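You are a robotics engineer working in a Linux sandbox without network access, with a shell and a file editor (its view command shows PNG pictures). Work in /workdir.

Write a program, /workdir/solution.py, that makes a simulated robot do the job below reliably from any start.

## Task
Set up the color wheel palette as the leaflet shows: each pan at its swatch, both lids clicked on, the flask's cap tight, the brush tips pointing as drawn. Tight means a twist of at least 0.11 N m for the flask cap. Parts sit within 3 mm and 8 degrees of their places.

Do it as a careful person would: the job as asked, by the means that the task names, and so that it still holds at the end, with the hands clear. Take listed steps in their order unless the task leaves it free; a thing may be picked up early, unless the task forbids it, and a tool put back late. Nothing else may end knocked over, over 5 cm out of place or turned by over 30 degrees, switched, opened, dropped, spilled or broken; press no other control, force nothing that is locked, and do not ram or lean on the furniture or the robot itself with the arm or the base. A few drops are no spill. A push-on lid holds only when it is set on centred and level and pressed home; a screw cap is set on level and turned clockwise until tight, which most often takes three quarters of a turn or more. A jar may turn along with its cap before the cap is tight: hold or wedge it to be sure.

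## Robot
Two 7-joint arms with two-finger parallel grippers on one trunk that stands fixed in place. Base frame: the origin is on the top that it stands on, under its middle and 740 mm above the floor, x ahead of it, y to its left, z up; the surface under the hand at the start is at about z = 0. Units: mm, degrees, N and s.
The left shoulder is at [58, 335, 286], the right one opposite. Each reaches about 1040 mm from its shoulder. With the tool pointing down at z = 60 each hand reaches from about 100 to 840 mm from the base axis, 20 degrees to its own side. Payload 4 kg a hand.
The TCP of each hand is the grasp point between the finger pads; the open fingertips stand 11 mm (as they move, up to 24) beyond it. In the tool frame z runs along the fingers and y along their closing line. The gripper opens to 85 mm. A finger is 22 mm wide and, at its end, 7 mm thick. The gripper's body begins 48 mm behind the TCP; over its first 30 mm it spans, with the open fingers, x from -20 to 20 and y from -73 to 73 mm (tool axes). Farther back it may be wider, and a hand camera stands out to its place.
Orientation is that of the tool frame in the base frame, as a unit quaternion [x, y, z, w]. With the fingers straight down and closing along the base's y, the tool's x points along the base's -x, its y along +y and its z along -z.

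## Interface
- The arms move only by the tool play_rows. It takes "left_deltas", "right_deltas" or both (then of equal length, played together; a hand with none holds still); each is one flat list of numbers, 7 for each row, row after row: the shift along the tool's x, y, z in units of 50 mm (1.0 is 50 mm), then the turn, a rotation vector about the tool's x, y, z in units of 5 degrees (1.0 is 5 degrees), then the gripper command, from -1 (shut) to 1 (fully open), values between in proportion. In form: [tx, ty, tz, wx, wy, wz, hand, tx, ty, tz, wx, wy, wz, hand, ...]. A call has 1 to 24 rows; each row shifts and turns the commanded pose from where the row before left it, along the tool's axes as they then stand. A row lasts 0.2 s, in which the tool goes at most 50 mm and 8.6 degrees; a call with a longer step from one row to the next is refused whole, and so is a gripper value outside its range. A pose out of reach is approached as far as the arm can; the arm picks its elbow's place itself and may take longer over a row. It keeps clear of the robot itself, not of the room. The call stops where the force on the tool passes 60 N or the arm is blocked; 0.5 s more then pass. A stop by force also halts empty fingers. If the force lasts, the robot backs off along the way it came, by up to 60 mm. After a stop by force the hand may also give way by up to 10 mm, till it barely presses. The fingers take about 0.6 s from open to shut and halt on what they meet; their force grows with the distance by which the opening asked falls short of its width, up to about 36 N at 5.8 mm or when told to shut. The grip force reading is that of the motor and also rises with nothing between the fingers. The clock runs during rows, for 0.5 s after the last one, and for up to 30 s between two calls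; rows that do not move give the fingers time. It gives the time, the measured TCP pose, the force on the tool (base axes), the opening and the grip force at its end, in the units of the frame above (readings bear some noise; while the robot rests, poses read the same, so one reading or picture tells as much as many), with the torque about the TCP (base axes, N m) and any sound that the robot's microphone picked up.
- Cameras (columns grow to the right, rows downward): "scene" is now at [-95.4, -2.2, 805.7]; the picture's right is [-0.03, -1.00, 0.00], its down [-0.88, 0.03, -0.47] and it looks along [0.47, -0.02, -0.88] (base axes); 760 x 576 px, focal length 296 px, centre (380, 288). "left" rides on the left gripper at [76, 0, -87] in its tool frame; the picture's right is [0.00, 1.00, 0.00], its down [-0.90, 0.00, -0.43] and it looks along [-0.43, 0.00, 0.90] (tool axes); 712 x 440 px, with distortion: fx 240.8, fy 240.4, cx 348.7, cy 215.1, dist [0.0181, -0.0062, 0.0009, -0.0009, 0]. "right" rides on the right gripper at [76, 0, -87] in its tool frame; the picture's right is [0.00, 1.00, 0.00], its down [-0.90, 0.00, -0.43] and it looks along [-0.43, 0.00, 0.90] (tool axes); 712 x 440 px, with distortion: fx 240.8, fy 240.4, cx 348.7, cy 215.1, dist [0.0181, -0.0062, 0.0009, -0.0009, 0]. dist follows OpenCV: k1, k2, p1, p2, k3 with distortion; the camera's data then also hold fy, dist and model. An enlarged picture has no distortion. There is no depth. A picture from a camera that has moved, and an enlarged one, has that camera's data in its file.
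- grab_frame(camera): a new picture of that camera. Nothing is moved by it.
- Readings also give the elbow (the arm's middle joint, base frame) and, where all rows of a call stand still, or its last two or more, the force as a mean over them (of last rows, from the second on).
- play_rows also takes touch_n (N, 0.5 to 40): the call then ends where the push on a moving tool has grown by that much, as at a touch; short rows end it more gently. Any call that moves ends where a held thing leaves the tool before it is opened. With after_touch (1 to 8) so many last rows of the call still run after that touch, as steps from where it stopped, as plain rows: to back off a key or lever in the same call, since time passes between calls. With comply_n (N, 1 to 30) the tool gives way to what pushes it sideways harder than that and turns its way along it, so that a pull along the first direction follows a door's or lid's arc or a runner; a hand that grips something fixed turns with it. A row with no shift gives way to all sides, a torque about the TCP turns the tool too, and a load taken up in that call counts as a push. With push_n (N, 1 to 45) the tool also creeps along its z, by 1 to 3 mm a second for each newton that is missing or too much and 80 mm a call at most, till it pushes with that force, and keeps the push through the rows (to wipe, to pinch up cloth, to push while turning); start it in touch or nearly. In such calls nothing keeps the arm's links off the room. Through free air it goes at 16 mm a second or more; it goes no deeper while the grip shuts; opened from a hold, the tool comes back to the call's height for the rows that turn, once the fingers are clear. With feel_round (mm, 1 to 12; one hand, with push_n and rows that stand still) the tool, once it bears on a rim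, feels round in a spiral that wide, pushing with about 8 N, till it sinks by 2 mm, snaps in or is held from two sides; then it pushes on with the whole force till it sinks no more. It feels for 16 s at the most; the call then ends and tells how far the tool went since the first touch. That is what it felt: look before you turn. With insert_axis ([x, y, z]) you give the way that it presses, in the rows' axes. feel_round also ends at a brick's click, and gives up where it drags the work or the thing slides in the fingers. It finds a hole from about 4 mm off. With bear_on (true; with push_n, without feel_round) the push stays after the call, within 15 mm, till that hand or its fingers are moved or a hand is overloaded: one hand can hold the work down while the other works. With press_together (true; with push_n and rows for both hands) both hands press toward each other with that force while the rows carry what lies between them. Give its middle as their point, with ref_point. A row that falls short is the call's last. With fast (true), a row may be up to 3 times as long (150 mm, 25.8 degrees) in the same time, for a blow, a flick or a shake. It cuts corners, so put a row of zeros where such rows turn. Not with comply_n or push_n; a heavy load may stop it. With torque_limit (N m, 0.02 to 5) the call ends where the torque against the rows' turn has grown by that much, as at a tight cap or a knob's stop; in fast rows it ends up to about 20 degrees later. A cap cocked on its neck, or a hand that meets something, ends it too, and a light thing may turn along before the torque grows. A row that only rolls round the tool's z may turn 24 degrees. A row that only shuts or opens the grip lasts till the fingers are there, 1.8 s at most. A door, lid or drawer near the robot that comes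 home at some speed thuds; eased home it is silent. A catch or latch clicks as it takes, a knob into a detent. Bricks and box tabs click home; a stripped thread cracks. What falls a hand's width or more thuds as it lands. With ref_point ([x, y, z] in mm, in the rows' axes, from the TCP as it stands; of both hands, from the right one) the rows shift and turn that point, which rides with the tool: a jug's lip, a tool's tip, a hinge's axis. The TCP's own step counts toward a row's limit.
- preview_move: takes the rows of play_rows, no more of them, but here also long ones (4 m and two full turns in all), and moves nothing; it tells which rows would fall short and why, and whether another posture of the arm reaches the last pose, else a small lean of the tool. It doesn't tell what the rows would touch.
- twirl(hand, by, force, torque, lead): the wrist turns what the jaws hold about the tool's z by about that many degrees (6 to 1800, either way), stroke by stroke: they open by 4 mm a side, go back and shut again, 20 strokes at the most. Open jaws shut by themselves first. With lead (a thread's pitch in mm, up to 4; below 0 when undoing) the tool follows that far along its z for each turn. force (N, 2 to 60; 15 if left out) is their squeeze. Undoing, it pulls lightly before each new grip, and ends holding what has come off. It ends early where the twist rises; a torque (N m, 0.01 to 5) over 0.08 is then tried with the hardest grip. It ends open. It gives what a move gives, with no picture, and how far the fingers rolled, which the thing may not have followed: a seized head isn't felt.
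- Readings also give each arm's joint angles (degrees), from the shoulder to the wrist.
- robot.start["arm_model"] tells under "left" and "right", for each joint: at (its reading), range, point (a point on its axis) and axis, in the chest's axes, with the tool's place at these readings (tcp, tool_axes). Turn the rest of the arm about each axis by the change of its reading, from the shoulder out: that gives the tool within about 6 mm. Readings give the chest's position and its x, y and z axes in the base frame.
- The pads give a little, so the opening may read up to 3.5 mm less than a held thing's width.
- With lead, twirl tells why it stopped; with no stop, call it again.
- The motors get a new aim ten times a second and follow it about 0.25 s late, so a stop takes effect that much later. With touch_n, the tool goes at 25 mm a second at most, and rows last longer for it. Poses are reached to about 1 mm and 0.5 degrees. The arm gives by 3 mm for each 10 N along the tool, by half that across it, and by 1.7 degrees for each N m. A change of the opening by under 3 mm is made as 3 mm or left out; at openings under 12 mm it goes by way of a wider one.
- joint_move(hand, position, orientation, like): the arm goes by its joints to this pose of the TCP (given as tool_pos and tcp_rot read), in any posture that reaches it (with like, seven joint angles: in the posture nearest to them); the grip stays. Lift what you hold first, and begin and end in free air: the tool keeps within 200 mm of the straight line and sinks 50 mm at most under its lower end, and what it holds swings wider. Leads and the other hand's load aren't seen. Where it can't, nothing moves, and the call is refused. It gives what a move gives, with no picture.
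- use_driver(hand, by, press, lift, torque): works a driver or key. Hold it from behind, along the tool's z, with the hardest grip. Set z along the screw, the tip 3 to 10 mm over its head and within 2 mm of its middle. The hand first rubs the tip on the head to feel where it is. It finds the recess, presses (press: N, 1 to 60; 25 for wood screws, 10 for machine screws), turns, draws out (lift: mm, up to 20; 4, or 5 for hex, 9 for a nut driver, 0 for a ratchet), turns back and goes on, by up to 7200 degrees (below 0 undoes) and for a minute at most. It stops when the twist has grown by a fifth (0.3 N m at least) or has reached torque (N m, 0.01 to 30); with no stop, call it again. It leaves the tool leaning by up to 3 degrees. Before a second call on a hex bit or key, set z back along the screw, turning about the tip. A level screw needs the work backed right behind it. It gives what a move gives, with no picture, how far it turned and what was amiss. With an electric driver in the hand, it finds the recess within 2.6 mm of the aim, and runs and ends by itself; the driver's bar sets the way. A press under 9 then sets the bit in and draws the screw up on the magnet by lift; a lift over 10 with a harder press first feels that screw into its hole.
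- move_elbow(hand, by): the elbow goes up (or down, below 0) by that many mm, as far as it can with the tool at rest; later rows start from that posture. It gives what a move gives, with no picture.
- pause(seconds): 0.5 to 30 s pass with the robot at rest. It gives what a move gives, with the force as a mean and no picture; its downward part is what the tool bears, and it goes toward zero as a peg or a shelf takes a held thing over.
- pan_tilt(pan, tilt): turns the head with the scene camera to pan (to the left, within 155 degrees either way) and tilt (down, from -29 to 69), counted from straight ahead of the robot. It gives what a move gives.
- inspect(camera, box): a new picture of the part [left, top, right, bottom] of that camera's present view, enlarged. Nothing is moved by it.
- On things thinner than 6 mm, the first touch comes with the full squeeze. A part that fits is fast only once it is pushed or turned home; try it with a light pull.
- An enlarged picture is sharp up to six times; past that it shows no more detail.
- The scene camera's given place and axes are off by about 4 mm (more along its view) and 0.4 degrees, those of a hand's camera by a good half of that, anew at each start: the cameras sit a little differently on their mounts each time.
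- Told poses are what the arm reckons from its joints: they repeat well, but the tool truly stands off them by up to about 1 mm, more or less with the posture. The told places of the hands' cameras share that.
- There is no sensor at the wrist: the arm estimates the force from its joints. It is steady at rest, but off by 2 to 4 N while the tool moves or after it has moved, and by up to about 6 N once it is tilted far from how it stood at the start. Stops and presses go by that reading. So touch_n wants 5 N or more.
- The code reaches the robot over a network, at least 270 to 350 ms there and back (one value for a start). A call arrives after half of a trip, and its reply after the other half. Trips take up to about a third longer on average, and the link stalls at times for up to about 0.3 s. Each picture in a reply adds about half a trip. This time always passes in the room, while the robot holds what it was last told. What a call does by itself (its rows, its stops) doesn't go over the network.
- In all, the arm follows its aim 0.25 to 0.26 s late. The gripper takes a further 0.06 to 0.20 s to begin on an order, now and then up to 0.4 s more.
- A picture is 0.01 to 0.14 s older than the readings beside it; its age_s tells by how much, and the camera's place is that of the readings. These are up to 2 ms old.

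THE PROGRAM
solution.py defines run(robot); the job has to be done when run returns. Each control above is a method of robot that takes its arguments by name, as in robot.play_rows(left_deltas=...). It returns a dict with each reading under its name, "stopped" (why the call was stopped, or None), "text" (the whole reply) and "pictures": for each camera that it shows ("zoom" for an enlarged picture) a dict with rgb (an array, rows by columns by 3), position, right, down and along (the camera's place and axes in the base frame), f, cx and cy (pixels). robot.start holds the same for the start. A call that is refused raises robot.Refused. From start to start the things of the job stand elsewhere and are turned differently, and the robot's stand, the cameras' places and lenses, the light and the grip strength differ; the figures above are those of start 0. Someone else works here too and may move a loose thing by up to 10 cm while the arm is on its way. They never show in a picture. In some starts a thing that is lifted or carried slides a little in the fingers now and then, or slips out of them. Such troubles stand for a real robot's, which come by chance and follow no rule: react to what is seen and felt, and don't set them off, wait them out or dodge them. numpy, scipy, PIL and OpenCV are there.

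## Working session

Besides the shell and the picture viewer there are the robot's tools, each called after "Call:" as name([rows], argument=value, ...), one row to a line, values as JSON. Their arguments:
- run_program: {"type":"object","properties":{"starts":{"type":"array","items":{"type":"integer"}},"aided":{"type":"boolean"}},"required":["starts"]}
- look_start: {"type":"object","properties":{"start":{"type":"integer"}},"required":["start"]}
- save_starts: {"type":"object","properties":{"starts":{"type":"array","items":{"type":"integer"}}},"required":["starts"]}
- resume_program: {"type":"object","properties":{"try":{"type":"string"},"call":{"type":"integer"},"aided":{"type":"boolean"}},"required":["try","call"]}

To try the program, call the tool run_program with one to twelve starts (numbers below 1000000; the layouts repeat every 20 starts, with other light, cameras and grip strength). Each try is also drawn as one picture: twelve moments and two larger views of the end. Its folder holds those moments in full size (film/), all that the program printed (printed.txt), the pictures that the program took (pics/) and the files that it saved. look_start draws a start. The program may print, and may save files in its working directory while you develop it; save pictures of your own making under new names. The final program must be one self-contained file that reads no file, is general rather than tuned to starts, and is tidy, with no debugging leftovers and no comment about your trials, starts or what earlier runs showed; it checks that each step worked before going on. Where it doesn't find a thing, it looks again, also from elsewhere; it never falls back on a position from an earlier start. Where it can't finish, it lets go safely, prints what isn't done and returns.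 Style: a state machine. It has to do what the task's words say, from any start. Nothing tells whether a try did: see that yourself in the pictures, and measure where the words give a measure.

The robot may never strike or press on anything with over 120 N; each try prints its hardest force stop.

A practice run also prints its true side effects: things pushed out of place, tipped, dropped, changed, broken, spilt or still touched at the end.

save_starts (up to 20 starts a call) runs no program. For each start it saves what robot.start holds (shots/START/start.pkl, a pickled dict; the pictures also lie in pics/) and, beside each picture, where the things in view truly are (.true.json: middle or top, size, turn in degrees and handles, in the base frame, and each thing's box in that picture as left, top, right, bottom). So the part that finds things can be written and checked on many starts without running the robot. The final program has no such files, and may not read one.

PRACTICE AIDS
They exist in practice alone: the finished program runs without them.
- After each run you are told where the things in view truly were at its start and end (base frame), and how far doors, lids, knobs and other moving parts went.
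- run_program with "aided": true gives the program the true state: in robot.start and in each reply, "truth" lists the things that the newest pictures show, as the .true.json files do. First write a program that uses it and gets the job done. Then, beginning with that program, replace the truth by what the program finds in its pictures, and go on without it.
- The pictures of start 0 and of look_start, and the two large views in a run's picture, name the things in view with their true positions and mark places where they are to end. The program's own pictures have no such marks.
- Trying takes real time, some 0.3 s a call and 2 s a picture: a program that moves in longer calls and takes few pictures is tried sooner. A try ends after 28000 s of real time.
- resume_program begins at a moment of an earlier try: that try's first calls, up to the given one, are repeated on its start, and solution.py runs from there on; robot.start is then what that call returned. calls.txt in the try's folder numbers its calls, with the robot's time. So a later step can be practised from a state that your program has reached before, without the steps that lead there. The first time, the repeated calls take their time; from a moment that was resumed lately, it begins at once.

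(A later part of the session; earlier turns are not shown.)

```bash
cd /workdir && ls && wc -l src/*.py && cat mk.sh && cat src/30_robot.py
```

```text
a3.py
a4.py
a6.py
a8.py
a9.py
b1.py
b10.py
b2.py
b3.py
b4.py
b5.py
b6.py
b7.py
b8.py
b9.py
c1.py
cands.pkl
col.pkl
col2.pkl
d0.txt
d1.txt
d8.py
dd.py
dev.py
dv.py
ed.py
inj.py
lay.pkl
lg.py
lib0.py
lib1.py
mk.sh
off0.pkl
old
p2.py
p3.py
p4.py
p5.py
pics
rec0.pkl
rec1.pkl
rest.pkl
rp.py
runs
s1.py
shots
solution.py
src
src_016
src_018
start0
t1.py
t2.py
t3.py
t4.py
t5.py
tile.py
tilt.pkl
v
   91 src/00_head.py
  245 src/10_shapes.py
  143 src/15_kit.py
  268 src/17_find.py
   73 src/20_chain.py
  225 src/30_robot.py
  123 src/40_plan.py
  484 src/50_job.py
 1652 total
#!/bin/sh
# mk.sh [dev|extra files]: builds solution.py
cd /workdir; cat src/*.py "$@" > solution.py; python -m pyflakes solution.py 2>/dev/null; python -c "import solution"


# ------------------------------------------------------------------ the robot

class Setback(Exception):
    """A move or a check did not work out."""


def tip_reach(opening):
    """How far the fingertips stand beyond the TCP."""
    return float(np.interp(opening, [20, 32, 44, 60, 85], [24, 23.2, 21.8, 18.5, 10.7]))


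def gripper(opening):
    """The solids of the palm and the fingers, in the tool's frame."""
    tip, half, palm = tip_reach(opening), opening / 2, 64 + opening / 9
    return [block((-20, 20), (-palm, palm), (-78, -48)),
            *(block((-x, x), (side * (half + inner), side * (half + outer)), (tip - top, tip - bottom))
              for x, inner, outer, bottom, top in ((11, 0, 7, 0, 38), (11, 3, 14, 7, 38), (14, 0, 34, 36, 72))
              for side in (-1, 1))]


WRIST = np.vstack([solid.skin(18) for solid in (
    post(0, 0, 40, (-140, -78)), block((60, 96), (-16, 16), (-115, -80)),
    block((-57, -28), (-25, 25), (-130, -86)), block((-46, 72), (-46, 46), (-165, -140)),
    post(0, 0, 48, (-300, -165)))])
TRUNK = [post(0, 0, 60, (0, 80)), block((0, 80), (-32, 32), (0, 80)), post(0, 0, 35, (0, 800)),
         post(60, 333, 48, (0, 340)), post(60, -333, 48, (0, 340))]
SWIVELS = (-55, -30, -80)
TRAVEL_HEIGHT = 140.0    # of the fingertips; a move by the joints may sink 50 under it
WIDE_OPEN = 85.0


@functools.lru_cache(32)
def hand_points(opening):
    """Points on the hand, and the room that each is given."""
    skin = np.vstack([solid.skin(6) for solid in gripper(opening)])
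    return np.vstack([skin, WRIST]), np.repeat([0, 7], [len(skin), len(WRIST)])


def clearance(tools, opening, solids):
    """The hand's least distance from the solids."""
    points, room = hand_points(round(opening))
    points = apply(np.reshape(tools, (-1, 4, 4)), points)
    return min((solid.distance(points) - room).min() for solid in solids)


class Camera:
    """Takes enlarged pictures, alone or joined to one view."""

    def __init__(self, robot, name):
        self.robot, self.name, self.mount = robot, name, np.eye(4)
        self.whole = View([robot.start["pictures"][name]])

    def look(self, frame, points, tiles):
        """A view of the points, for which the camera stands at frame."""
        self.whole.frame = frame
        size, tiles = self.whole.size, np.array(tiles)
        pixels = np.clip(self.whole.project(points), 0, size)
        stride = 0.96 * (tiles - 1) + 1
        tile = size * min(max(1 / 6, *(np.ptp(pixels, axis=0) / stride / size)), *(1 / stride))
        corner = np.clip((pixels.min(0) + pixels.max(0) - tile * stride) / 2, 0, size - tile * stride)
        pictures = []
        for index in itertools.product(*map(range, tiles)):
            low = np.floor(np.maximum(corner + 0.96 * tile * index, 0))
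            box = [*low, *np.minimum(low + np.round(tile), size)]
            pictures.append(self.robot.inspect(camera=self.name, box=list(map(int, box)))["pictures"]["zoom"])
        return View(pictures, self.mount)


def around(place, radius):
    return place + radius * spokes(range(0, 360, 30))


GROUND = grid(range(20, 561, 30), range(-630, 631, 30), [15])


class Arm:
    """An arm with its hand and camera. It keeps the commanded pose, on which rows build."""

    def __init__(self, robot, side):
        self.robot, self.side, self.sign = robot, side, 1 if side == "left" else -1
        self.reply = self.tool = None
        self.note(robot.start)
        chest = pose(robot.start["chest position"], np.transpose(robot.start["chest axes"]))
        self.chain = Chain(robot.start["arm_model"][side], chest)
        self.camera = Camera(robot, side)
        self.lens = inv(self.tool) @ self.camera.whole.told
        self.aim, self.opening, self.holds, self.heard = self.tool, WIDE_OPEN, None, ""
        self.home = pose([350, self.sign * 500, 280], tool_down(self.sign * 30))

    def read(self, name):
        return self.reply[f"{self.side}_{name}"]

    def note(self, reply):
        self.reply = reply
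        self.tool = pose(self.read("tool_pos"), Rotation.from_quat(self.read("tcp_rot")).as_matrix())

    @property
    def tip(self):
        return apply(self.tool, UP * tip_reach(self.read("width")))

    def look(self, points, tiles=(1, 1)):
        """A view of the points; the tool's pose is brought up to the moment of that view."""
        view = self.camera.look(self.tool @ self.lens, points, tiles)
        self.tool = view.told @ inv(self.lens)
        return view.behind([solid.at(self.tool) for solid in gripper(self.read("width") + 2)])

    def gazes(self, place, height, yaws):
        """Poses of the tool, at the height, in which its camera is aimed at the place."""
        tools = pose(rotation=np.array([tool_down(yaw, lean) for yaw in yaws for lean in (0, 20)]))
        eyes, ways = (tools @ self.lens)[:, :3, 3], (tools @ self.lens)[:, :3, 2]
        return shifted(tools, place - eyes - ways * (place[2] - height - eyes[:, 2:]) / ways[:, 2:])

    def vantages(self):
        """Postures from which the hand looks over its side of the table, and how well each shows each GROUND point."""
        places = grid(range(150, 451, 75), self.sign * np.arange(-50, 551, 100), [220])
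        axes = [tool_down(yaw, lean) for yaw in range(0, 360, 45) for lean in (0, 25)]
        tools = pose(places[:, None], np.array(axes)).reshape(-1, 4, 4)
        postures, missed = self.chain.reach(tools, np.full(len(tools), SWIVELS[0]))
        good = [n for n in np.flatnonzero((missed < 1) & (self.chain.slack(postures) > 10))
                if clearance(tools[n], WIDE_OPEN, TRUNK) > 25]
        self.camera.whole.frame, eyes = self.lens, (tools[good] @ self.lens)[:, None, :3, 3]
        seen = self.camera.whole.sees(apply(inv(tools[good]), GROUND), gripper(WIDE_OPEN))
        for solid in TRUNK:
            seen &= ~solid.hides(eyes, GROUND)
        return postures[good], seen * np.interp(unit(eyes - GROUND)[..., 2], (0.6, 0.85), (0, 1))

    def play(self, frames, **options):
        """Moves through the poses; tells whether a touch ended it."""
        for first in range(0, len(frames), 24):
            chunk = frames[first:first + 24]
            steps = inv([self.aim, *chunk[:-1]]) @ chunk
            rows = np.column_stack([steps[:, :3, 3] / 50, turn_of(steps[:, :3, :3]) / 5,
                                    np.full(len(chunk), 2 * self.opening / WIDE_OPEN - 1)])
            self.note(self.robot.play_rows(**{f"{self.side}_deltas": rows.ravel().tolist()}, **options))
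            self.heard += str(self.reply.get("heard") or "")
            stopped, short = self.reply["stopped"], "out of reach" in self.reply["text"]
            self.aim = self.tool if stopped or short else chunk[-1]
            if self.holds and self.read("width") < self.holds - 5:
                self.holds = None
                raise Setback("it slipped out of the fingers")
            if stopped and "as much as was asked" in stopped:
                return True
            if stopped or short:
                raise Setback(stopped or "a pose is out of reach")
        return False

    def line(self, *goals, step=25.0, spin=0.0, **options):
        """Moves straight from goal to goal, turning by about spin on the way to the last."""
        frames = [self.aim]
        for goal in goals:
            twist = spin if goal is goals[-1] else 0.0
            angle = np.hypot(twist, angle_between(frames[-1], goal))
            count = int(max(norm(goal[:3, 3] - frames[-1][:3, 3]) / step, angle / 7)) + 1
            frames.extend(between(frames[-1], goal, np.arange(1, count + 1) / count, twist))
        return self.play(np.array(frames[1:]), **options)

    def lift(self, by, **options):
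        return self.line(shifted(self.aim, UP * by), **options)

    def true_to(self, goal):
        """The pose to command for the goal, given how the tool now stands off its command beyond its play in z."""
        off = (self.aim - self.tool)[:3, 3]
        return shifted(goal, off - UP * np.clip(off[2], -1, 1))

    def grip(self, opening):
        self.opening, self.holds = float(np.clip(opening, 0, WIDE_OPEN)), None
        self.play(self.aim[None])

    def take(self, width):
        """Shuts the fingers on a thing of that width."""
        self.grip(0)
        if abs(self.read("width") - width) > 3.5:
            raise Setback("the fingers did not close on it")
        self.holds, self.heard = self.read("width"), ""

    def twirl(self, **options):
        """Turns what the fingers hold, stroke by stroke; tells by how much."""
        self.holds = None
        self.note(self.robot.twirl(hand=self.side, **options))
        self.aim, self.opening = self.tool, self.read("width")
        return abs(self.reply["fingers rolled"])

    def rise(self):
        """Brings the empty hand up to where it can travel, and opens it."""
        if self.tip[2] < TRAVEL_HEIGHT - 15:
            self.lift(TRAVEL_HEIGHT - self.tip[2], step=35)
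        if self.opening < WIDE_OPEN:
            self.grip(WIDE_OPEN)

    def postures_at(self, goals):
        postures, missed = self.chain.reach(np.repeat(goals, len(SWIVELS), 0), np.tile(SWIVELS, len(goals)))
        return postures[missed < 1]

    def travel(self, postures, solids):
        """Goes by the joints to the handiest of the postures that it can reach on a clear way."""
        self.rise()
        slack = self.chain.slack(postures)
        for height in (0, 300) if (slack > 1).any() else ():
            if height:
                self.lift(max(height - self.aim[2, 3], 40), step=35)
            now = np.array(self.read("joint angles"))
            cost = np.abs(postures - now).max(1) + 8 * np.maximum(25 - slack, 0)
            for posture in postures[[index for index in np.argsort(cost) if slack[index] > 1][:6]]:
                way = self.chain.forward(np.linspace(now, posture, 14))[0]
                if clearance(way[1:], WIDE_OPEN, solids) > 5 and self.swing(way[-1], posture):
                    return
        raise Setback("there is no clear way for the arm")

    def swing(self, goal, posture):
        try:
            self.note(self.robot.joint_move(hand=self.side, position=goal[:3, 3].tolist(), like=posture.tolist(),
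                                            orientation=Rotation.from_matrix(goal[:3, :3]).as_quat().tolist()))
        except self.robot.Refused:
            return False
        self.aim = self.tool
        if self.reply["stopped"]:
            raise Setback(self.reply["stopped"])
        return True

    def park(self, solids):
        if norm(self.tool[:3, 3] - self.home[:3, 3]) > 20:
            self.travel(self.postures_at(self.home[None]), solids)
```

```bash
cd /workdir && cat src/50_job.py | head -520
```

```text
# ------------------------------------------------------------------ the job

class State(Enum):
    SURVEY = auto()
    CALIBRATE = auto()
    CHOOSE = auto()
    SEARCH = auto()
    APPROACH = auto()
    GRASP = auto()
    CARRY = auto()
    SEAT = auto()
    RELEASE = auto()
    PRESS = auto()
    SCREW = auto()
    UNSCREW = auto()
    VERIFY = auto()
    RECOVER = auto()
    INSPECT = auto()
    END = auto()


MOST_SETBACKS = 12    # for one step, and for the work between the steps
MOST_INSPECTIONS = 3
TOUCH = 7.0
LID_PUSH = 38.0
CAP_TORQUE, CAP_PITCH = 0.17, 2.4
LEAST_TURN = 270.0    # of a cap that is not cocked


class Job:
    """The state machine. Each state is a method that returns the next state or raises a Setback."""

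    def __init__(self, robot):
        self.robot, self.head = robot, Camera(robot, "scene")
        self.arms = [Arm(robot, side) for side in ("left", "right")]
        self.arm, self.uncalibrated = self.arms[0], self.arms[::-1]
        self.steps, self.things, self.wheel = leaflet(), [], None
        self.step = self.thing = self.plan = None
        self.taken = self.held = None    # the part in the tool's frame, as it was taken and as it was last seen
        self.spot = None    # where the part was last known to be
        self.shunned, self.looked_from, self.setbacks, self.inspections = [], [], 0, 0

    def run(self):
        state = State.SURVEY
        while state is not State.END:
            try:
                state = getattr(self, state.name.lower())()
            except (Setback, self.robot.Refused) as trouble:
                self.count(state, trouble)
                state = State.RECOVER if self.setbacks < MOST_SETBACKS else State.END
        self.finish()

    def count(self, state, trouble):
        """Books a setback on the step, or on the whole job when there is no step to go on with."""
        print(f"{self.step.name if self.step else 'palette'}, {state.name.lower()}: {trouble}")
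        account = self.step if self.step and self.step.setbacks < MOST_SETBACKS else self
        account.setbacks += MOST_SETBACKS // 2 if state in (State.SURVEY, State.SEARCH) else 1

    # ---- what is known of the table

    def seat_of(self, step):
        return self.wheel @ (step.under.placed @ step.seat if step.under else step.seat)

    def placed(self, *but):
        return [step.kind.body.at(self.wheel @ step.placed) for step in self.steps
                if step.placed is not None and step not in but]

    def solids(self, but=None):
        if self.wheel is None:
            return TRUNK
        return [*(thing.solid for thing in self.things if thing is not but), *self.placed(),
                *(solid.at(self.wheel) for solid in FIXTURES), *TRUNK]

    def height_over(self, thing, seat):
        """The height at which the thing's foot passes all that is on the way to its seat."""
        way = np.vstack([np.linspace(thing.middle + detour(thing), end, 30) for end in (thing.middle, seat[:3, 3])])
        tops = [WHEEL_TOP + 14.5, thing.frame[2, 3], seat[2, 3] + thing.kind.sunk]
        for solid in (*self.placed(), *(other.solid for other in self.things if other is not thing)):
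            way[:, 2] = solid.frame[2, 3]
            if solid.distance(way).min() < (110 if thing.kind is BRUSH else 55):
                tops.append(solid.skin(50)[:, 2].max())
        return max(tops) + 12

    def screened(self, view, *but):
        """The view with the rims of the wells and the placed parts in its way."""
        return view.behind([WELLS.at(self.wheel), *self.placed(*but)])

    def is_placed(self, thing, view):
        """Whether the view's thing is a part that sits in its seat, be it misjudged in its depth."""
        beyond = thing.middle + 60 * unit(thing.middle - view.eye)
        steps = [step for step in self.steps if step.placed is not None]
        return any(solid.distance(thing.middle) < (8 if thing.kind is step.kind else 2)
                   or thing.tint == step.tint and solid.hides(view.eye, beyond)
                   for step, solid in zip(steps, self.placed()))

    def take_stock(self, view):
        """Brings the list of loose parts up to date with the view."""
        view = self.screened(view, *(step.under for step in self.steps if step.placed is None))
        found = [thing for thing in find_things(view, self.wheel) if not self.is_placed(thing, view)]
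        for old in self.things:
            new = next((thing for thing in found if thing.overlaps(old)), None)
            if new is None and not old.shows_in(view.behind([*self.placed(), *TRUNK])):
                found.append(old)
            elif new is None:
                new = rested(settle(old.kind, view, old.frame, 8), view, self.wheel)
                if new.merit > 0.52 and not any(new.overlaps(thing) for thing in found):
                    found.append(new)
            if new and new.kind is old.kind and norm(new.middle - old.middle) < 4 + 12 * new.grain:
                new.pool(old)
                if old.grain < 0.7 * new.grain:
                    new.frame, new.grain = old.frame, old.grain
        self.things = found

    def parts_for(self, step):
        """The loose parts that suit the step, when all of their kind are dealt out by their colours."""
        wanted = [other for other in self.steps if other.kind is step.kind and other.placed is None]
        things = [thing for thing in self.things if thing.kind is step.kind]
        costs = np.reshape([min(thing.unlike[other.tint], 0.7) - 0.2 * thing.merit
                            for other in wanted for thing in things], (len(wanted), len(things)))
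        return [things[column] for row, column in zip(*linear_sum_assignment(costs))
                if wanted[row].tint == step.tint and things[column].unlike[step.tint] < 0.6]

    def part_for(self, step):
        """Of the parts that suit the step, the nearest to the spot or else to its seat."""
        place = self.seat_of(step)[:3, 3] if self.spot is None else self.spot
        return min(self.parts_for(step), key=lambda thing: norm(thing.middle - place), default=None)

    # ---- looking

    def park(self, but=None):
        """Takes the hands out of the way, the working one first."""
        for arm in sorted(self.arms, key=lambda arm: arm is not self.arm):
            if arm is not but:
                self.arm = arm
                arm.park(self.solids())

    def go(self, arm, postures):
        """Makes the arm the working one and brings it to one of the postures."""
        self.park(but=arm)
        self.arm = arm
        arm.travel(postures, self.solids())

    def head_for_part(self):
        """Plans the part's move, and brings the hand to where that begins."""
        thing, seat = self.thing, self.seat_of(self.step)
        self.spot = thing.middle
        self.plan = plan = plan_move(self.arms, thing, seat, self.wheel, self.height_over(thing, seat),
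                                     self.solids(thing), self.shunned)
        if (plan.arm is not self.arm or np.abs(plan.posture - plan.arm.read("joint angles")).max() > 12
                or norm((lookouts(thing.frame @ plan.grasp) - plan.arm.tool)[:3, 3]) > 30):
            self.go(plan.arm, plan.posture[None])

    def gaze(self, arm, place, radius, height, yaws, tiles=(1, 1)):
        self.go(arm, arm.postures_at(arm.gazes(place, height, yaws)))
        return arm.look(around(place, radius), tiles)

    def overview(self):
        with contextlib.suppress(Setback):
            self.park()
        self.robot.pan_tilt(pan=0, tilt=62)
        frame = View([self.robot.grab_frame(camera="scene")["pictures"]["scene"]]).told
        return self.head.look(frame, grid((0, 560), (-600, 600), [0]), (3, 2))

    def sweep(self, weights, count):
        """Hands' views, each from a fresh vantage that shows most of the ground that still weighs."""
        for _ in range(count):
            gains = {(arm, index): gain * (1.3 if arm is self.arm else 1) for arm in self.arms
                     for index, gain in enumerate(arm.vantages[1] @ weights) if (arm, index) not in self.looked_from}
            self.looked_from.append(max(gains, key=gains.get))
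            arm, index = self.looked_from[-1]
            posture, shown = (each[index] for each in arm.vantages)
            try:
                self.go(arm, posture[None])
            except Setback as trouble:
                print(f"a view is left out: {trouble}")
                continue
            yield arm.look(GROUND[shown * weights >= 0.2 * max(shown * weights)], (2, 2))
            weights = weights * (1 - 0.8 * shown)

    def views(self, spot=None):
        """Views of the table, each from elsewhere, beginning around the spot."""
        distances = norm(GROUND - ([300, 0, 0] if spot is None else spot), axis=1)
        if spot is not None:
            yield from self.sweep(np.exp(-(distances / 100) ** 2), 3)
        yield self.overview()
        yield from self.sweep(np.exp(-distances / 500), 14)

    def sight_wheel(self, view, blinds=()):
        """Measures the wheel in a hand's view."""
        guess = pose([*self.wheel[:2, 3], WHEEL_TOP], yawed(yaw_of(self.wheel)))
        view, spread = view.behind([*self.placed(), *blinds]), (2, 2, 1.5, 0.3, 0.3, 1)
        wheel, agreement = fit(WHEEL, view, guess, spread)
        if agreement < 0.85:
            other, better = max((fit(WHEEL, view, shifted(guess, shift), spread) for shift in around(0, 2.5)),
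                                key=lambda result: result[1])
            if better > agreement + 0.05:
                wheel, agreement = other, better
        if agreement < 0.4:
            self.uncalibrated = [self.arm]
            raise Setback("the palette is not where it was")
        self.wheel = wheel

    def sight_held(self):
        """Measures the part in the fingers and the wheel under it, in one picture."""
        arm, kind = self.arm, self.step.kind
        top = around(apply(arm.tool @ self.held, UP * kind.patch[0]), max(kind.body.size[:2]) / 2 + 14)
        view = arm.look(np.vstack([top, around(self.seat_of(self.step)[:3, 3], 100 if kind is BRUSH else 45)]))
        frame, agreement = gripped(kind, view, arm.tool @ self.taken, arm.tool @ self.held, arm.tool, self.plan.width)
        if agreement < 0.55:
            raise Setback("it does not show in the fingers")
        self.held = inv(arm.tool) @ frame
        self.sight_wheel(view, [kind.body.at(frame)])

    def sits(self, step, view, leeway=1.0):
        """The step's part as the view has it, and whether it sits in its seat."""
        seat = shifted(self.seat_of(step), -UP * step.kind.drawn_on)
        thing = settle(step.kind, self.screened(view, step, step.under), seat, 2, 0.15 * leeway - 0.1)
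        off = inv(seat) @ thing.frame
        turned = abs(wrapped(yaw_of(off), step.kind.period)) if step.kind.period else 0
        worst = max(norm(off[:2, 3]) / 2, abs(off[2, 3]) / 1.8, tilt_of(off) / 5, turned / 5)
        return thing, thing.agreement > 0.35 and thing.unlike[step.tint] < 0.7 and worst < leeway

    # ---- poses of the tool

    def over_seat(self, height):
        """The tool's pose with the held part at the height over its seat."""
        return shifted(self.seat_of(self.step), UP * height) @ self.plan.twist @ inv(self.held)

    def height_of_held(self):
        return (self.arm.tool @ self.held - self.seat_of(self.step))[2, 3]

    def height_on_rim(self):
        """The held part's height over its seat when the fingertips stand on a rim as high as the seat is deep."""
        tips = grid((-11, 11), [0], [tip_reach(self.plan.width)])
        return self.step.kind.sunk - apply(inv(self.held), tips)[:, 2].min()

    def upright(self, height, opening):
        """The tool pointing straight down, with its fingertips at the height over the seat."""
        yaw = yaw_of(self.arm.aim @ pose(rotation=tool_down(0).T))
        return pose(self.seat_of(self.step)[:3, 3] + UP * (height + tip_reach(opening)), tool_down(yaw))

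    # ---- the states

    def survey(self):
        for view in self.views():
            self.wheel = find_wheel(view)
            if self.wheel is not None:
                self.take_stock(view)
                return State.CALIBRATE
        raise Setback("it was not found")

    def calibrate(self):
        """Finds how a hand's camera truly sits, from three views of the wheel."""
        arm, views, wheels = self.uncalibrated[0], [], []
        for yaws in ((70, 50, 30), (0, -15, 15), (-70, -50, -30)):
            views.append(self.gaze(arm, self.wheel[:3, 3], 120, 165 + 5 * self.setbacks, arm.sign * np.array(yaws)))
            wheels.append(find_wheel(views[-1]))
            if wheels[-1] is None:
                raise Setback("a hand's camera does not find it")
        mount, self.wheel, miss = lens_mount(views, wheels)
        if miss > 2:
            raise Setback("a hand's views of it disagree")
        arm.camera.mount = mount
        self.uncalibrated.remove(arm)
        return State.CALIBRATE if self.uncalibrated else State.CHOOSE

    def choose(self):
        """Takes up the first step that is still open."""
        step = next((step for step in self.steps if step.placed is None and step.setbacks < MOST_SETBACKS
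                     and (step.under is None or step.under.placed is not None)), None)
        if step is not self.step:
            self.step, self.spot, self.shunned, self.looked_from = step, None, [], []
        if step is None:
            return State.INSPECT
        self.thing = self.part_for(step)
        return State.SEARCH if self.thing is None else State.APPROACH

    def search(self):
        for view in self.views(self.spot):
            self.take_stock(view)
            if self.part_for(self.step):
                return State.CHOOSE
        raise Setback("it was not found")

    def approach(self):
        """Goes over the part, looks at it from there, and plans anew."""
        self.head_for_part()
        self.take_stock(self.arm.look(around(self.spot, 115 if self.step.kind is BRUSH else 90)))
        self.plan, self.thing = None, self.part_for(self.step)
        if self.thing is None:
            return State.SEARCH
        if norm(self.thing.middle - self.spot) > 130:
            raise Setback("it is not where it was seen")
        self.head_for_part()
        return State.GRASP

    def grasp(self):
        """Looks at the part from close by, feels for the ground beside it, and takes it."""
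        arm, plan, thing, kind = self.arm, self.plan, self.thing, self.step.kind
        pick, over = thing.frame @ plan.grasp, kind.body.size[2] - kind.hold + 14
        arm.opening = plan.opening
        arm.line(lookouts(pick), backed(pick, over), step=30)
        view = self.screened(arm.look(around(thing.middle, 70 if kind is BRUSH else 32)), self.step.under)
        near = rested(settle(kind, view, thing.frame, 3), view, self.wheel)
        if near.agreement < 0.5 or near.oddness > 0.7:
            self.things.remove(thing)
            raise Setback("it is not where it was seen")
        frame = aligned(near, thing.frame)
        stayed = norm(near.middle - thing.middle) < 8 and angle_between(frame, thing.frame) < 10
        thing.pool(near)
        thing.frame, thing.grain = frame, near.grain
        if not stayed or thing not in self.parts_for(self.step):
            raise Setback("it has another colour" if stayed else "it lies otherwise than it seemed")
        self.things.remove(thing)
        pick, growth = frame @ plan.grasp, tip_reach(plan.width) - tip_reach(plan.opening)
        arm.line(arm.true_to(backed(pick, over - 10)))
        arm.line(arm.true_to(backed(pick, -growth - 3)), step=4, touch_n=TOUCH)
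        higher = max(arm.tool[2, 3] + growth + 0.8 - pick[2, 3], 0)
        if higher > 4.5:
            raise Setback("the fingers met something")
        arm.line(arm.true_to(backed(pick, higher)))
        arm.take(plan.width)
        self.taken = self.held = centred(kind, inv(arm.tool) @ frame, inv(plan.grasp))
        return State.CARRY

    def carry(self):
        arm, plan = self.arm, self.plan
        arm.lift(plan.height - self.thing.frame[2, 3], step=12)
        arm.line(shifted(arm.aim, detour(self.thing)), self.over_seat(plan.height - self.seat_of(self.step)[2, 3]),
                 spin=plan.spin)
        return State.SEAT

    def seat(self):
        """Lines the part up over its seat and lowers it in by feel."""
        arm, kind, misses = self.arm, self.step.kind, 0
        for _ in range(10):
            self.sight_held()
            goal, lowest = self.over_seat(kind.sunk + 3), max(self.height_on_rim(), 1) if kind is PAN else 1
            if lowest > kind.sunk + 1.2 or clearance(self.over_seat(lowest), self.plan.width, self.solids()) < 0:
                raise Setback("it has slid too far in the fingers")
            off = ((arm.tool - goal) @ self.held)[:3, 3]
            if norm(off[:2]) > 1.0 or abs(off[2]) > 2 or angle_between(arm.tool, goal) > 2:
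                arm.line(arm.true_to(shifted(goal, UP * 4)))
                arm.line(arm.true_to(goal), step=2)
                continue
            highest = max(kind.sunk - (2.3 if misses < 2 else 1.1), lowest + 0.8)
            arm.line(*(arm.true_to(self.over_seat(height)) for height in (kind.sunk + 1, -6)), step=1.5, touch_n=TOUCH)
            if self.height_of_held() > highest:
                arm.lift(-6, step=1.2, touch_n=TOUCH + 2)
            if -3.5 < self.height_of_held() <= highest:
                return State.SCREW if kind is CAP else State.RELEASE
            misses += 1
            arm.lift(kind.sunk + 3 - (arm.aim @ self.held - self.seat_of(self.step))[2, 3])
            if misses == 4:
                break
        raise Setback("it does not go into its seat")

    def release(self):
        self.spot, self.held = self.seat_of(self.step)[:3, 3], None
        self.arm.grip(self.plan.width + 7)
        return State.PRESS if self.step.kind is LID else State.VERIFY

    def press(self):
        """Presses the lid home with the shut fingers."""
        arm, top = self.arm, LID.body.size[2]
        arm.lift(top + 12)
        arm.grip(0)
        arm.line(self.upright(top + 5, 0))
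        arm.line(arm.true_to(self.upright(top - 28, 0)), step=1.5, touch_n=LID_PUSH)
        arm.line(self.upright(top + 3, 0), step=8)
        arm.grip(LID.body.size[0] + 14)
        return State.VERIFY

    def screw(self):
        """Turns the cap till it is tight."""
        arm, width, turned = self.arm, CAP.body.size[0], 0
        self.spot, self.held = self.seat_of(self.step)[:3, 3], None
        upright = self.upright(CAP.hold, width)
        if angle_between(arm.tool, upright) > 1.5:
            arm.grip(width + 10)
            arm.line(arm.true_to(upright), step=3)
        for _ in range(3):
            turned += arm.twirl(by=720, torque=CAP_TORQUE, lead=CAP_PITCH)
            if arm.reply["stopped"]:
                break
        if "torque asked for" in str(arm.reply["stopped"]) and turned > LEAST_TURN:
            arm.grip(width + 14)
            return State.VERIFY
        self.count(State.SCREW, "it does not get tight on its thread")
        return State.UNSCREW if self.step.setbacks < MOST_SETBACKS else State.RECOVER

    def unscrew(self):
        """Takes a cocked cap off again."""
        arm = self.arm
        arm.twirl(by=-1440, lead=-CAP_PITCH)
        arm.take(CAP.body.size[0])
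        self.taken = self.held = inv(self.upright(CAP.hold, arm.holds)) @ self.seat_of(self.step) @ self.plan.twist
        arm.line(self.over_seat(CAP.sunk + 10), step=4)
        return State.SEAT

    def verify(self):
        """Lifts the hand off the part and sees whether it sits in its seat."""
        arm, step, seat = self.arm, self.step, self.seat_of(self.step)
        for height in (14, 80):
            arm.lift(seat[2, 3] + step.kind.body.size[2] + height - arm.tip[2])
            view = arm.look(around(self.spot, 100 if step.kind is BRUSH else 50))
            self.sight_wheel(view, [step.kind.body.at(seat)])
            thing, sits = self.sits(step, view, 2 if step.under else 1)
            if sits:
                break
        if not sits or step.kind is LID and "snap" not in arm.heard:
            if thing.merit > 0.5:
                self.things.append(thing)
            raise Setback("it did not click" if sits else "it does not sit in its seat")
        seat = inv(self.wheel) @ self.seat_of(step)
        step.placed = shifted(seat, (inv(self.wheel) @ thing.frame - seat)[:3, 3] * (1, 1, 0))
        self.plan = None
        return State.CHOOSE

    def recover(self):
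        """Sets down what the hand holds, draws it up, and looks anew."""
        arm = self.arm
        if self.plan is not None:
            self.shunned.append((self.plan.arm, self.thing.frame @ self.plan.grasp))
        if arm.holds:
            self.put_back()
        elif self.held is not None:
            self.spot = arm.tip * (1, 1, 0) + UP * WHEEL_TOP
        self.held = self.plan = None
        if arm.opening == 0:
            arm.grip(arm.read("width") + 7)
        arm.rise()
        if self.uncalibrated:
            return State.SURVEY
        return State.SEARCH if self.step and self.step.setbacks < MOST_SETBACKS else State.CHOOSE

    def put_back(self):
        """Sets the held part down where it was taken; if that has failed once, where it is."""
        arm, plan = self.arm, self.plan
        self.plan, self.spot = None, arm.tip * (1, 1, 0) + UP * WHEEL_TOP
        if plan is not None:
            self.spot, back = self.thing.middle, self.thing.frame @ plan.grasp
            high = shifted(back, UP * (plan.height - self.thing.frame[2, 3]))
            arm.lift(max(high[2, 3] - arm.aim[2, 3], 0), step=12)
            arm.line(shifted(high, detour(self.thing)), spin=-plan.spin / 2)
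            arm.line(high)
        arm.lift(-max(arm.tip[2], 0), step=3, touch_n=TOUCH)
        arm.grip(arm.holds + 7)

    def inspect(self):
        """Looks the palette over; what is not seen in its seat from any of three sides is taken up again."""
        covered = [step.under for step in self.steps if step.placed is not None]
        doubted = [step for step in self.steps if step.placed is not None and step not in covered]
        for yaws in ((0, -20, 20), (60, 80, 40), (-60, -80, -40)):
            if doubted:
                view = self.gaze(self.arm, apply(self.wheel, [0, -30, 0]), 165, 190, yaws, (2, 2))
                self.sight_wheel(view)
                doubted = [step for step in doubted if not self.sits(step, view, 2)[1]]
        for step in doubted:
            print(f"{step.name}, inspect: it is no longer in its seat")
            step.placed = None
        for step in self.steps:
            step.setbacks = 0
        self.inspections += 1
        done = all(step.placed is not None for step in self.steps)
        return State.END if done or self.inspections >= MOST_INSPECTIONS else State.CHOOSE

    def finish(self):
        """Lets go safely, clears the hands away, and tells what is not done."""
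        for arm in sorted(self.arms, key=lambda arm: arm is not self.arm):
            try:
                if arm.holds:
                    self.put_back()
                arm.park(self.solids())
            except (Setback, self.robot.Refused) as trouble:
                print(f"{arm.side} hand, clearing away: {trouble}")
        undone = [step.name for step in self.steps if step.placed is None]
        print(f"Not done: {', '.join(undone)}." if undone else "The palette is set up.")


def run(robot):
    Job(robot).run()
```

```bash
cd /workdir && cat src/00_head.py src/10_shapes.py
```

```text
"""Sets up the color wheel palette as its leaflet shows.

Lengths are in mm, angles in degrees, forces in N. A pose is a 4 x 4 matrix.
A part's frame has its origin in the middle of its foot, z up, x along its length.
"""
import contextlib
import copy
import functools
import itertools
from dataclasses import dataclass
from enum import Enum, auto

import cv2
import numpy as np
from numpy.linalg import inv, norm
from scipy import ndimage
from scipy.optimize import least_squares, linear_sum_assignment, linprog
from scipy.spatial.transform import Rotation

UP = np.array([0.0, 0.0, 1.0])


# ------------------------------------------------------------------ poses

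def pose(position=(0, 0, 0), rotation=np.eye(3)):
    count = np.broadcast_shapes(np.shape(position)[:-1], np.shape(rotation)[:-2])
    matrix = np.tile(np.eye(4), (*count, 1, 1))
    matrix[..., :3, :3], matrix[..., :3, 3] = rotation, position
    return matrix


def turn(vector):
    return Rotation.from_rotvec(vector, degrees=True).as_matrix()


def turn_of(rotation):
    return Rotation.from_matrix(rotation).as_rotvec(degrees=True)


def yawed(angle):
    return turn(np.multiply.outer(angle, UP))


def shifted(frame, shift):
    moved = frame.copy()
    moved[..., :3, 3] += shift
    return moved


def apply(frame, points):
    return np.asarray(points, float) @ np.swapaxes(frame[..., :3, :3], -1, -2) + (
        frame[..., None, :3, 3] if frame.ndim > 2 else frame[:3, 3])


def unit(vectors):
    return vectors / np.maximum(norm(vectors, axis=-1, keepdims=True), 1e-9)


def yaw_of(frame):
    return np.degrees(np.arctan2(frame[..., 1, 0] - frame[..., 0, 1], frame[..., 0, 0] + frame[..., 1, 1]))


def tilt_of(frame):
    return np.degrees(np.arccos(np.clip(frame[2, 2], -1, 1)))


def wrapped(angle, period=360.0):
    return (angle + period / 2) % period - period / 2


def angle_between(first, second):
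    cosine = ((first[..., :3, :3] * second[..., :3, :3]).sum((-1, -2)) - 1) / 2
    return np.degrees(np.arccos(np.clip(cosine, -1, 1)))


def tool_down(yaw, lean=0.0):
    """Fingers down; at yaw 0 the camera is on the robot's side, and a lean raises it."""
    return yawed(yaw) @ turn([0, 180 + lean, 0])


def level(frame):
    return pose(frame[:3, 3], yawed(yaw_of(frame)))


def between(start, end, share, spin=0.0):
    """The pose at a share of the straight way from start to end, turning about the vertical by about spin."""
    share = np.asarray(share, float)
    spin = spin + wrapped(yaw_of(end @ inv(start)) - spin)
    rest = turn_of(inv(start)[..., :3, :3] @ yawed(-spin) @ end[..., :3, :3])
    return pose(start[..., :3, 3] + share[..., None] * (end - start)[..., :3, 3],
                yawed(share * spin) @ start[..., :3, :3] @ turn(share[..., None] * rest))


# ------------------------------------------------------------------ shapes

@dataclass
class Solid:
    """A block with rounded upright corners, standing on the origin of its frame."""
    frame: np.ndarray
    size: tuple
    corner: float = 0.0

    def at(self, frame):
        return Solid(frame @ self.frame, self.size, self.corner)

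    def local(self, points):
        return apply(inv(self.frame), points) - UP * self.size[2] / 2

    def distance(self, points):
        beyond = np.abs(self.local(points)) - np.array(self.size) / 2
        across = norm(np.maximum(beyond[..., :2] + self.corner, 0), axis=-1) - self.corner
        return np.maximum(across, beyond[..., 2])

    def hides(self, eye, points):
        start, half = self.local(eye), np.array(self.size) / 2 + 0.4
        way = self.local(points) - start + 1e-9
        first, second = (-half - start) / way, (half - start) / way
        enters, leaves = np.minimum(first, second).max(-1), np.maximum(first, second).min(-1)
        return (enters < leaves) & (enters > 0) & (enters < 1)

    def skin(self, spacing):
        """Points all over its surface."""
        lines = [np.linspace(-side / 2, side / 2, int(side / spacing) + 2) for side in self.size]
        points = np.array(list(itertools.product(*lines)))
        points = points[(np.abs(points) >= np.array(self.size) / 2).any(1)]
        core = np.array(self.size[:2]) / 2 - self.corner
        inner = np.clip(points[:, :2], -core, core)
        rest = points[:, :2] - inner
        points[:, :2] = inner + unit(rest) * np.abs(rest).max(1, keepdims=True)
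        return apply(self.frame, points + UP * self.size[2] / 2)


def block(xs, ys, zs, corner=0.0):
    size = tuple(abs(high - low) for low, high in (xs, ys, zs))
    return Solid(pose([np.mean(xs), np.mean(ys), min(zs)]), size, corner)


def post(x, y, radius, zs):
    return block((x - radius, x + radius), (y - radius, y + radius), zs, radius)


# An edge shows while the cosine between its outward way and the way to the eye lies in its window.
ALWAYS, NEAR, FAR, NOT_FAR, CONTOUR = (-1, 1), (0.15, 1), (-1, -0.02), (-0.02, 1), (-0.131, 0.131)
# Outward across an edge the picture gets whiter or darker, changes between red and green, or changes in any way.
WHITER, MUCH_WHITER, DARKER, HUE, ANY = 1, 0.3, -1, 2, 0
EDGE = np.dtype([("point", float, 3), ("along", float, 3), ("out", float, 3),
                 ("change", float), ("window", float, 2)])


def edges(points, along, out, change, window=ALWAYS):
    made = np.zeros(len(points), EDGE)
    made["point"], made["along"], made["out"] = points, along, out
    made["change"], made["window"] = change, window
    return made


def moved(model, frame):
    made = model.copy()
    made["point"] = apply(frame, model["point"])
    made["along"], made["out"] = (model[name] @ frame[:3, :3].T for name in ("along", "out"))
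    return made


def spokes(angles):
    angles = np.radians(angles)
    return np.column_stack([np.cos(angles), np.sin(angles), 0 * angles])


def circle(radius, z, *look, angles=range(0, 360, 9)):
    out = spokes(angles)
    return edges(out * radius + UP * z, np.cross(UP, out), out, *look)


def rectangle(half_x, half_y, z, *look, corner=2.0, spacing=2.5):
    sides = []
    for out, (away, half) in zip(spokes([0, 90, 180, 270]), [(half_x, half_y), (half_y, half_x)] * 2):
        along = np.cross(UP, out)
        steps = np.linspace(corner - half, half - corner, int(2 * half / spacing))
        sides.append(edges(out * away + steps[:, None] * along + UP * z, along, out, *look))
    return np.concatenate(sides)


def barrel(radius, zs, angles=range(0, 360, 15), change=ANY, flare=0.0):
    """The lines in which an upright cylinder, or a cone that flares by so much, ends for the eye."""
    out = spokes(angles)
    return np.concatenate([edges(out * (radius + flare * (z - zs[0])) + UP * z, unit(UP + flare * out),
                                 unit(out - flare * UP), change, CONTOUR) for z in zs])


# ------------------------------------------------------------------ pictures

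class View:
    """A picture without distortion, its camera's pose, and the solids that block its sight."""

    def __init__(self, tiles, mount=np.eye(4)):
        first = tiles[0]
        axes = Rotation.from_matrix(np.transpose([first["right"], first["down"], first["along"]]))
        self.told = pose(first["position"], axes.as_matrix())
        self.frame, self.blinds, self.focal = self.told @ mount, [], first["f"]
        spans = np.array([(np.array([[0, 0], tile["rgb"].shape[1::-1]]) - (tile["cx"], tile["cy"]))
                          * self.focal / tile["f"] for tile in tiles])
        self.centre = -spans[:, 0].min(0) - 0.5
        self.size = np.round(spans[:, 1].max(0) - spans[:, 0].min(0)).astype(int)
        self.rgb = np.zeros((self.size[1], self.size[0], 3), np.uint8)
        for tile in tiles:
            scale = self.focal / tile["f"]
            offset = self.centre - scale * (np.array([tile["cx"], tile["cy"]]) - 0.5)
            cv2.warpAffine(np.ascontiguousarray(tile["rgb"]), np.column_stack([np.eye(2) * scale, offset]),
                           self.size.tolist(), self.rgb, borderMode=cv2.BORDER_TRANSPARENT)

    @property
    def eye(self):
        return self.frame[:3, 3]

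    def behind(self, solids):
        """The same view with more solids in its way."""
        view = copy.copy(self)
        view.blinds = [*self.blinds, *solids]
        return view

    def project(self, points):
        local = (points - self.eye) @ self.frame[:3, :3]
        return local[..., :2] / np.maximum(local[..., 2:], 1) * self.focal + self.centre

    def onto(self, pixels, z):
        """Where the pixels' rays meet the level z."""
        flat = (np.asarray(pixels) - self.centre) / self.focal
        rays = np.concatenate([flat, np.ones_like(flat[..., :1])], -1) @ self.frame[:3, :3].T
        return self.eye + rays * (z - self.eye[2]) / np.minimum(rays[..., 2:], -0.1)

    def grain(self, points):
        """The size of a pixel at the points."""
        return (points - self.eye) @ self.frame[:3, 2] / self.focal

    def sees(self, points, blinds=()):
        pixels = self.project(points)
        seen = ((pixels > 6) & (pixels < self.size - 7)).all(-1)
        for solid in [*self.blinds, *blinds]:
            seen &= ~solid.hides(self.eye, points)
        return seen

    def colours(self, points):
        pixels = self.project(points).reshape(-1, 2).astype(np.float32)
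        padded = np.resize(pixels, (len(pixels) // 1024 + 1, 1024, 2))
        found = cv2.remap(self.rgb, padded, None, cv2.INTER_LINEAR, borderMode=cv2.BORDER_REPLICATE)
        return found.reshape(-1, 3)[:len(pixels)].reshape(points.shape).astype(np.float32)

    def visible(self, model, frames, blinds=()):
        """The edges' points and ways along and across, as the eye sees them, and which show."""
        points = apply(frames, model["point"])
        along, out = (model[name] @ np.swapaxes(frames[..., :3, :3], -1, -2) for name in ("along", "out"))
        across = unit(np.cross(self.eye - points, along))
        facing = (np.cross(along, across) * out).sum(-1)
        shown = (facing >= model["window"][:, 0]) & (facing <= model["window"][:, 1])
        shown[shown] = self.sees(points[shown], blinds)
        return points, along, across * np.sign((across * out).sum(-1, keepdims=True)), shown

    def find_edges(self, points, along, across, change, reach):
        """How far across each edge the picture has it, and how clearly (0 to 1)."""
        step = max(0.5 * np.median(self.grain(points)), reach / 14)
        offsets = step * np.arange(-int(reach / step) - 4, int(reach / step) + 5)
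        profile = self.colours(points[:, None, None] + offsets[:, None, None] * across[:, None, None]
                               + np.linspace(-0.8, 0.8, 5)[:, None] * along[:, None, None]).mean(2)
        slope = 4 * ndimage.gaussian_filter1d(channels(profile), 1.3, axis=1, order=1)
        clarity = np.tanh(contrast(slope, change[:, None]) / 80)
        peaks = (clarity[:, 1:-1] > clarity[:, :-2]) & (clarity[:, 1:-1] >= clarity[:, 2:])
        nearness = np.exp(-0.7 * (offsets[1:-1] / (reach + step)) ** 2) * (abs(offsets[1:-1]) < reach + step)
        best = np.argmax(peaks * np.sqrt(np.maximum(clarity[:, 1:-1], 0)) * nearness, axis=1)
        before, peak, after = (np.arctanh(0.999 * clarity[np.arange(len(best)), best + k]) for k in range(3))
        fine = np.clip(0.5 * (before - after) / np.minimum(before - 2 * peak + after, -1e-6), -1, 1)
        return offsets[best + 1] + step * fine, np.clip(8 * peak - 0.3, 0, 1) * (best > 0)


def channels(colours):
    """Red, green and blue with their whiteness and redness."""
    red, green = colours[..., :1], colours[..., 1:2]
    return np.concatenate([colours, colours.min(-1, keepdims=True), 150 * (red - green) / (red + green + 20)], -1)


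def contrast(step, change):
    """How much of a step in the channels is of the wanted sort."""
    return np.select([change == ANY, change == HUE], [norm(step[..., :3], axis=-1) / 1.5, abs(step[..., 4])],
                     change * step[..., 3])


def nudged(frame, step, pivot):
    """The frame shifted by step[:3] and turned about the pivot by step[3:]."""
    rotation = turn(step[..., 3:])
    return pose(rotation @ (frame[:3, 3] - pivot) + pivot + step[..., :3], rotation @ frame[:3, :3])


def equations(view, model, frame, reach, blinds):
    """For each edge that shows: its place, the way across, its miss, its weight, and if it agrees."""
    points, along, across, shown = view.visible(model, frame, blinds)
    points, along, across = points[shown], along[shown], across[shown]
    if not shown.any():
        return points, across, *np.zeros((3, 0))
    miss, clarity = view.find_edges(points, along, across, model["change"][shown], reach)
    noise = 0.1 + 0.4 * view.grain(points)
    weight = clarity / (noise ** 2 + 0.1 * reach ** 2) / (1 + (miss / (noise + 0.3 * reach)) ** 2) ** 2
    return points, across, miss, weight, clarity * (np.abs(miss) < 0.15 + 1.5 * noise)


def fit(model, view, guess, spread, reach=2.5, axes=np.eye(3), blinds=()):
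    """The pose that lays the model's edges on the picture's, and the share of edges that agree.

    spread: how far the guess may be off along and about the given axes.
    """
    frame, total = guess, np.zeros(6)
    basis = np.kron(np.eye(2), axes)
    stiffness = basis @ np.diag(1 / np.square(spread)) @ basis.T
    middle = model["point"].mean(0)
    for span in np.geomspace(reach, 0.5, 7):
        points, across, miss, weight, agree = equations(view, model, frame, span, blinds)
        if len(points) < 12:
            return guess, 0.0
        pivot = apply(frame, middle)
        effect = np.hstack([across, np.radians(np.cross(points - pivot, across))])
        weighted = effect.T * weight / 3
        step = np.linalg.solve(weighted @ effect + stiffness, weighted @ miss - stiffness @ total)
        frame, total = nudged(frame, step, pivot), total + step
    return frame, agree.mean()


def best_guess(model, view, guesses, blinds=()):
    """The guess at which the model's edges meet most contrast."""
    points, _, across, shown = view.visible(model, guesses, blinds)
    step = channels(view.colours(points + 0.7 * across)) - channels(view.colours(points - 0.7 * across))
    score = (np.tanh(contrast(step, model["change"]) / 40) * shown).sum(1) / (shown.sum(1) + 10)
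    return guesses[np.argmax(score)]


def tries(frame, pivot, *spans, axes=np.eye(3)):
    """The frame nudged by every mix of the six spans' steps, along and about the axes."""
    steps = np.array(list(itertools.product(*spans)), float)
    return nudged(frame, steps @ np.kron(np.eye(2), axes.T), pivot)
```

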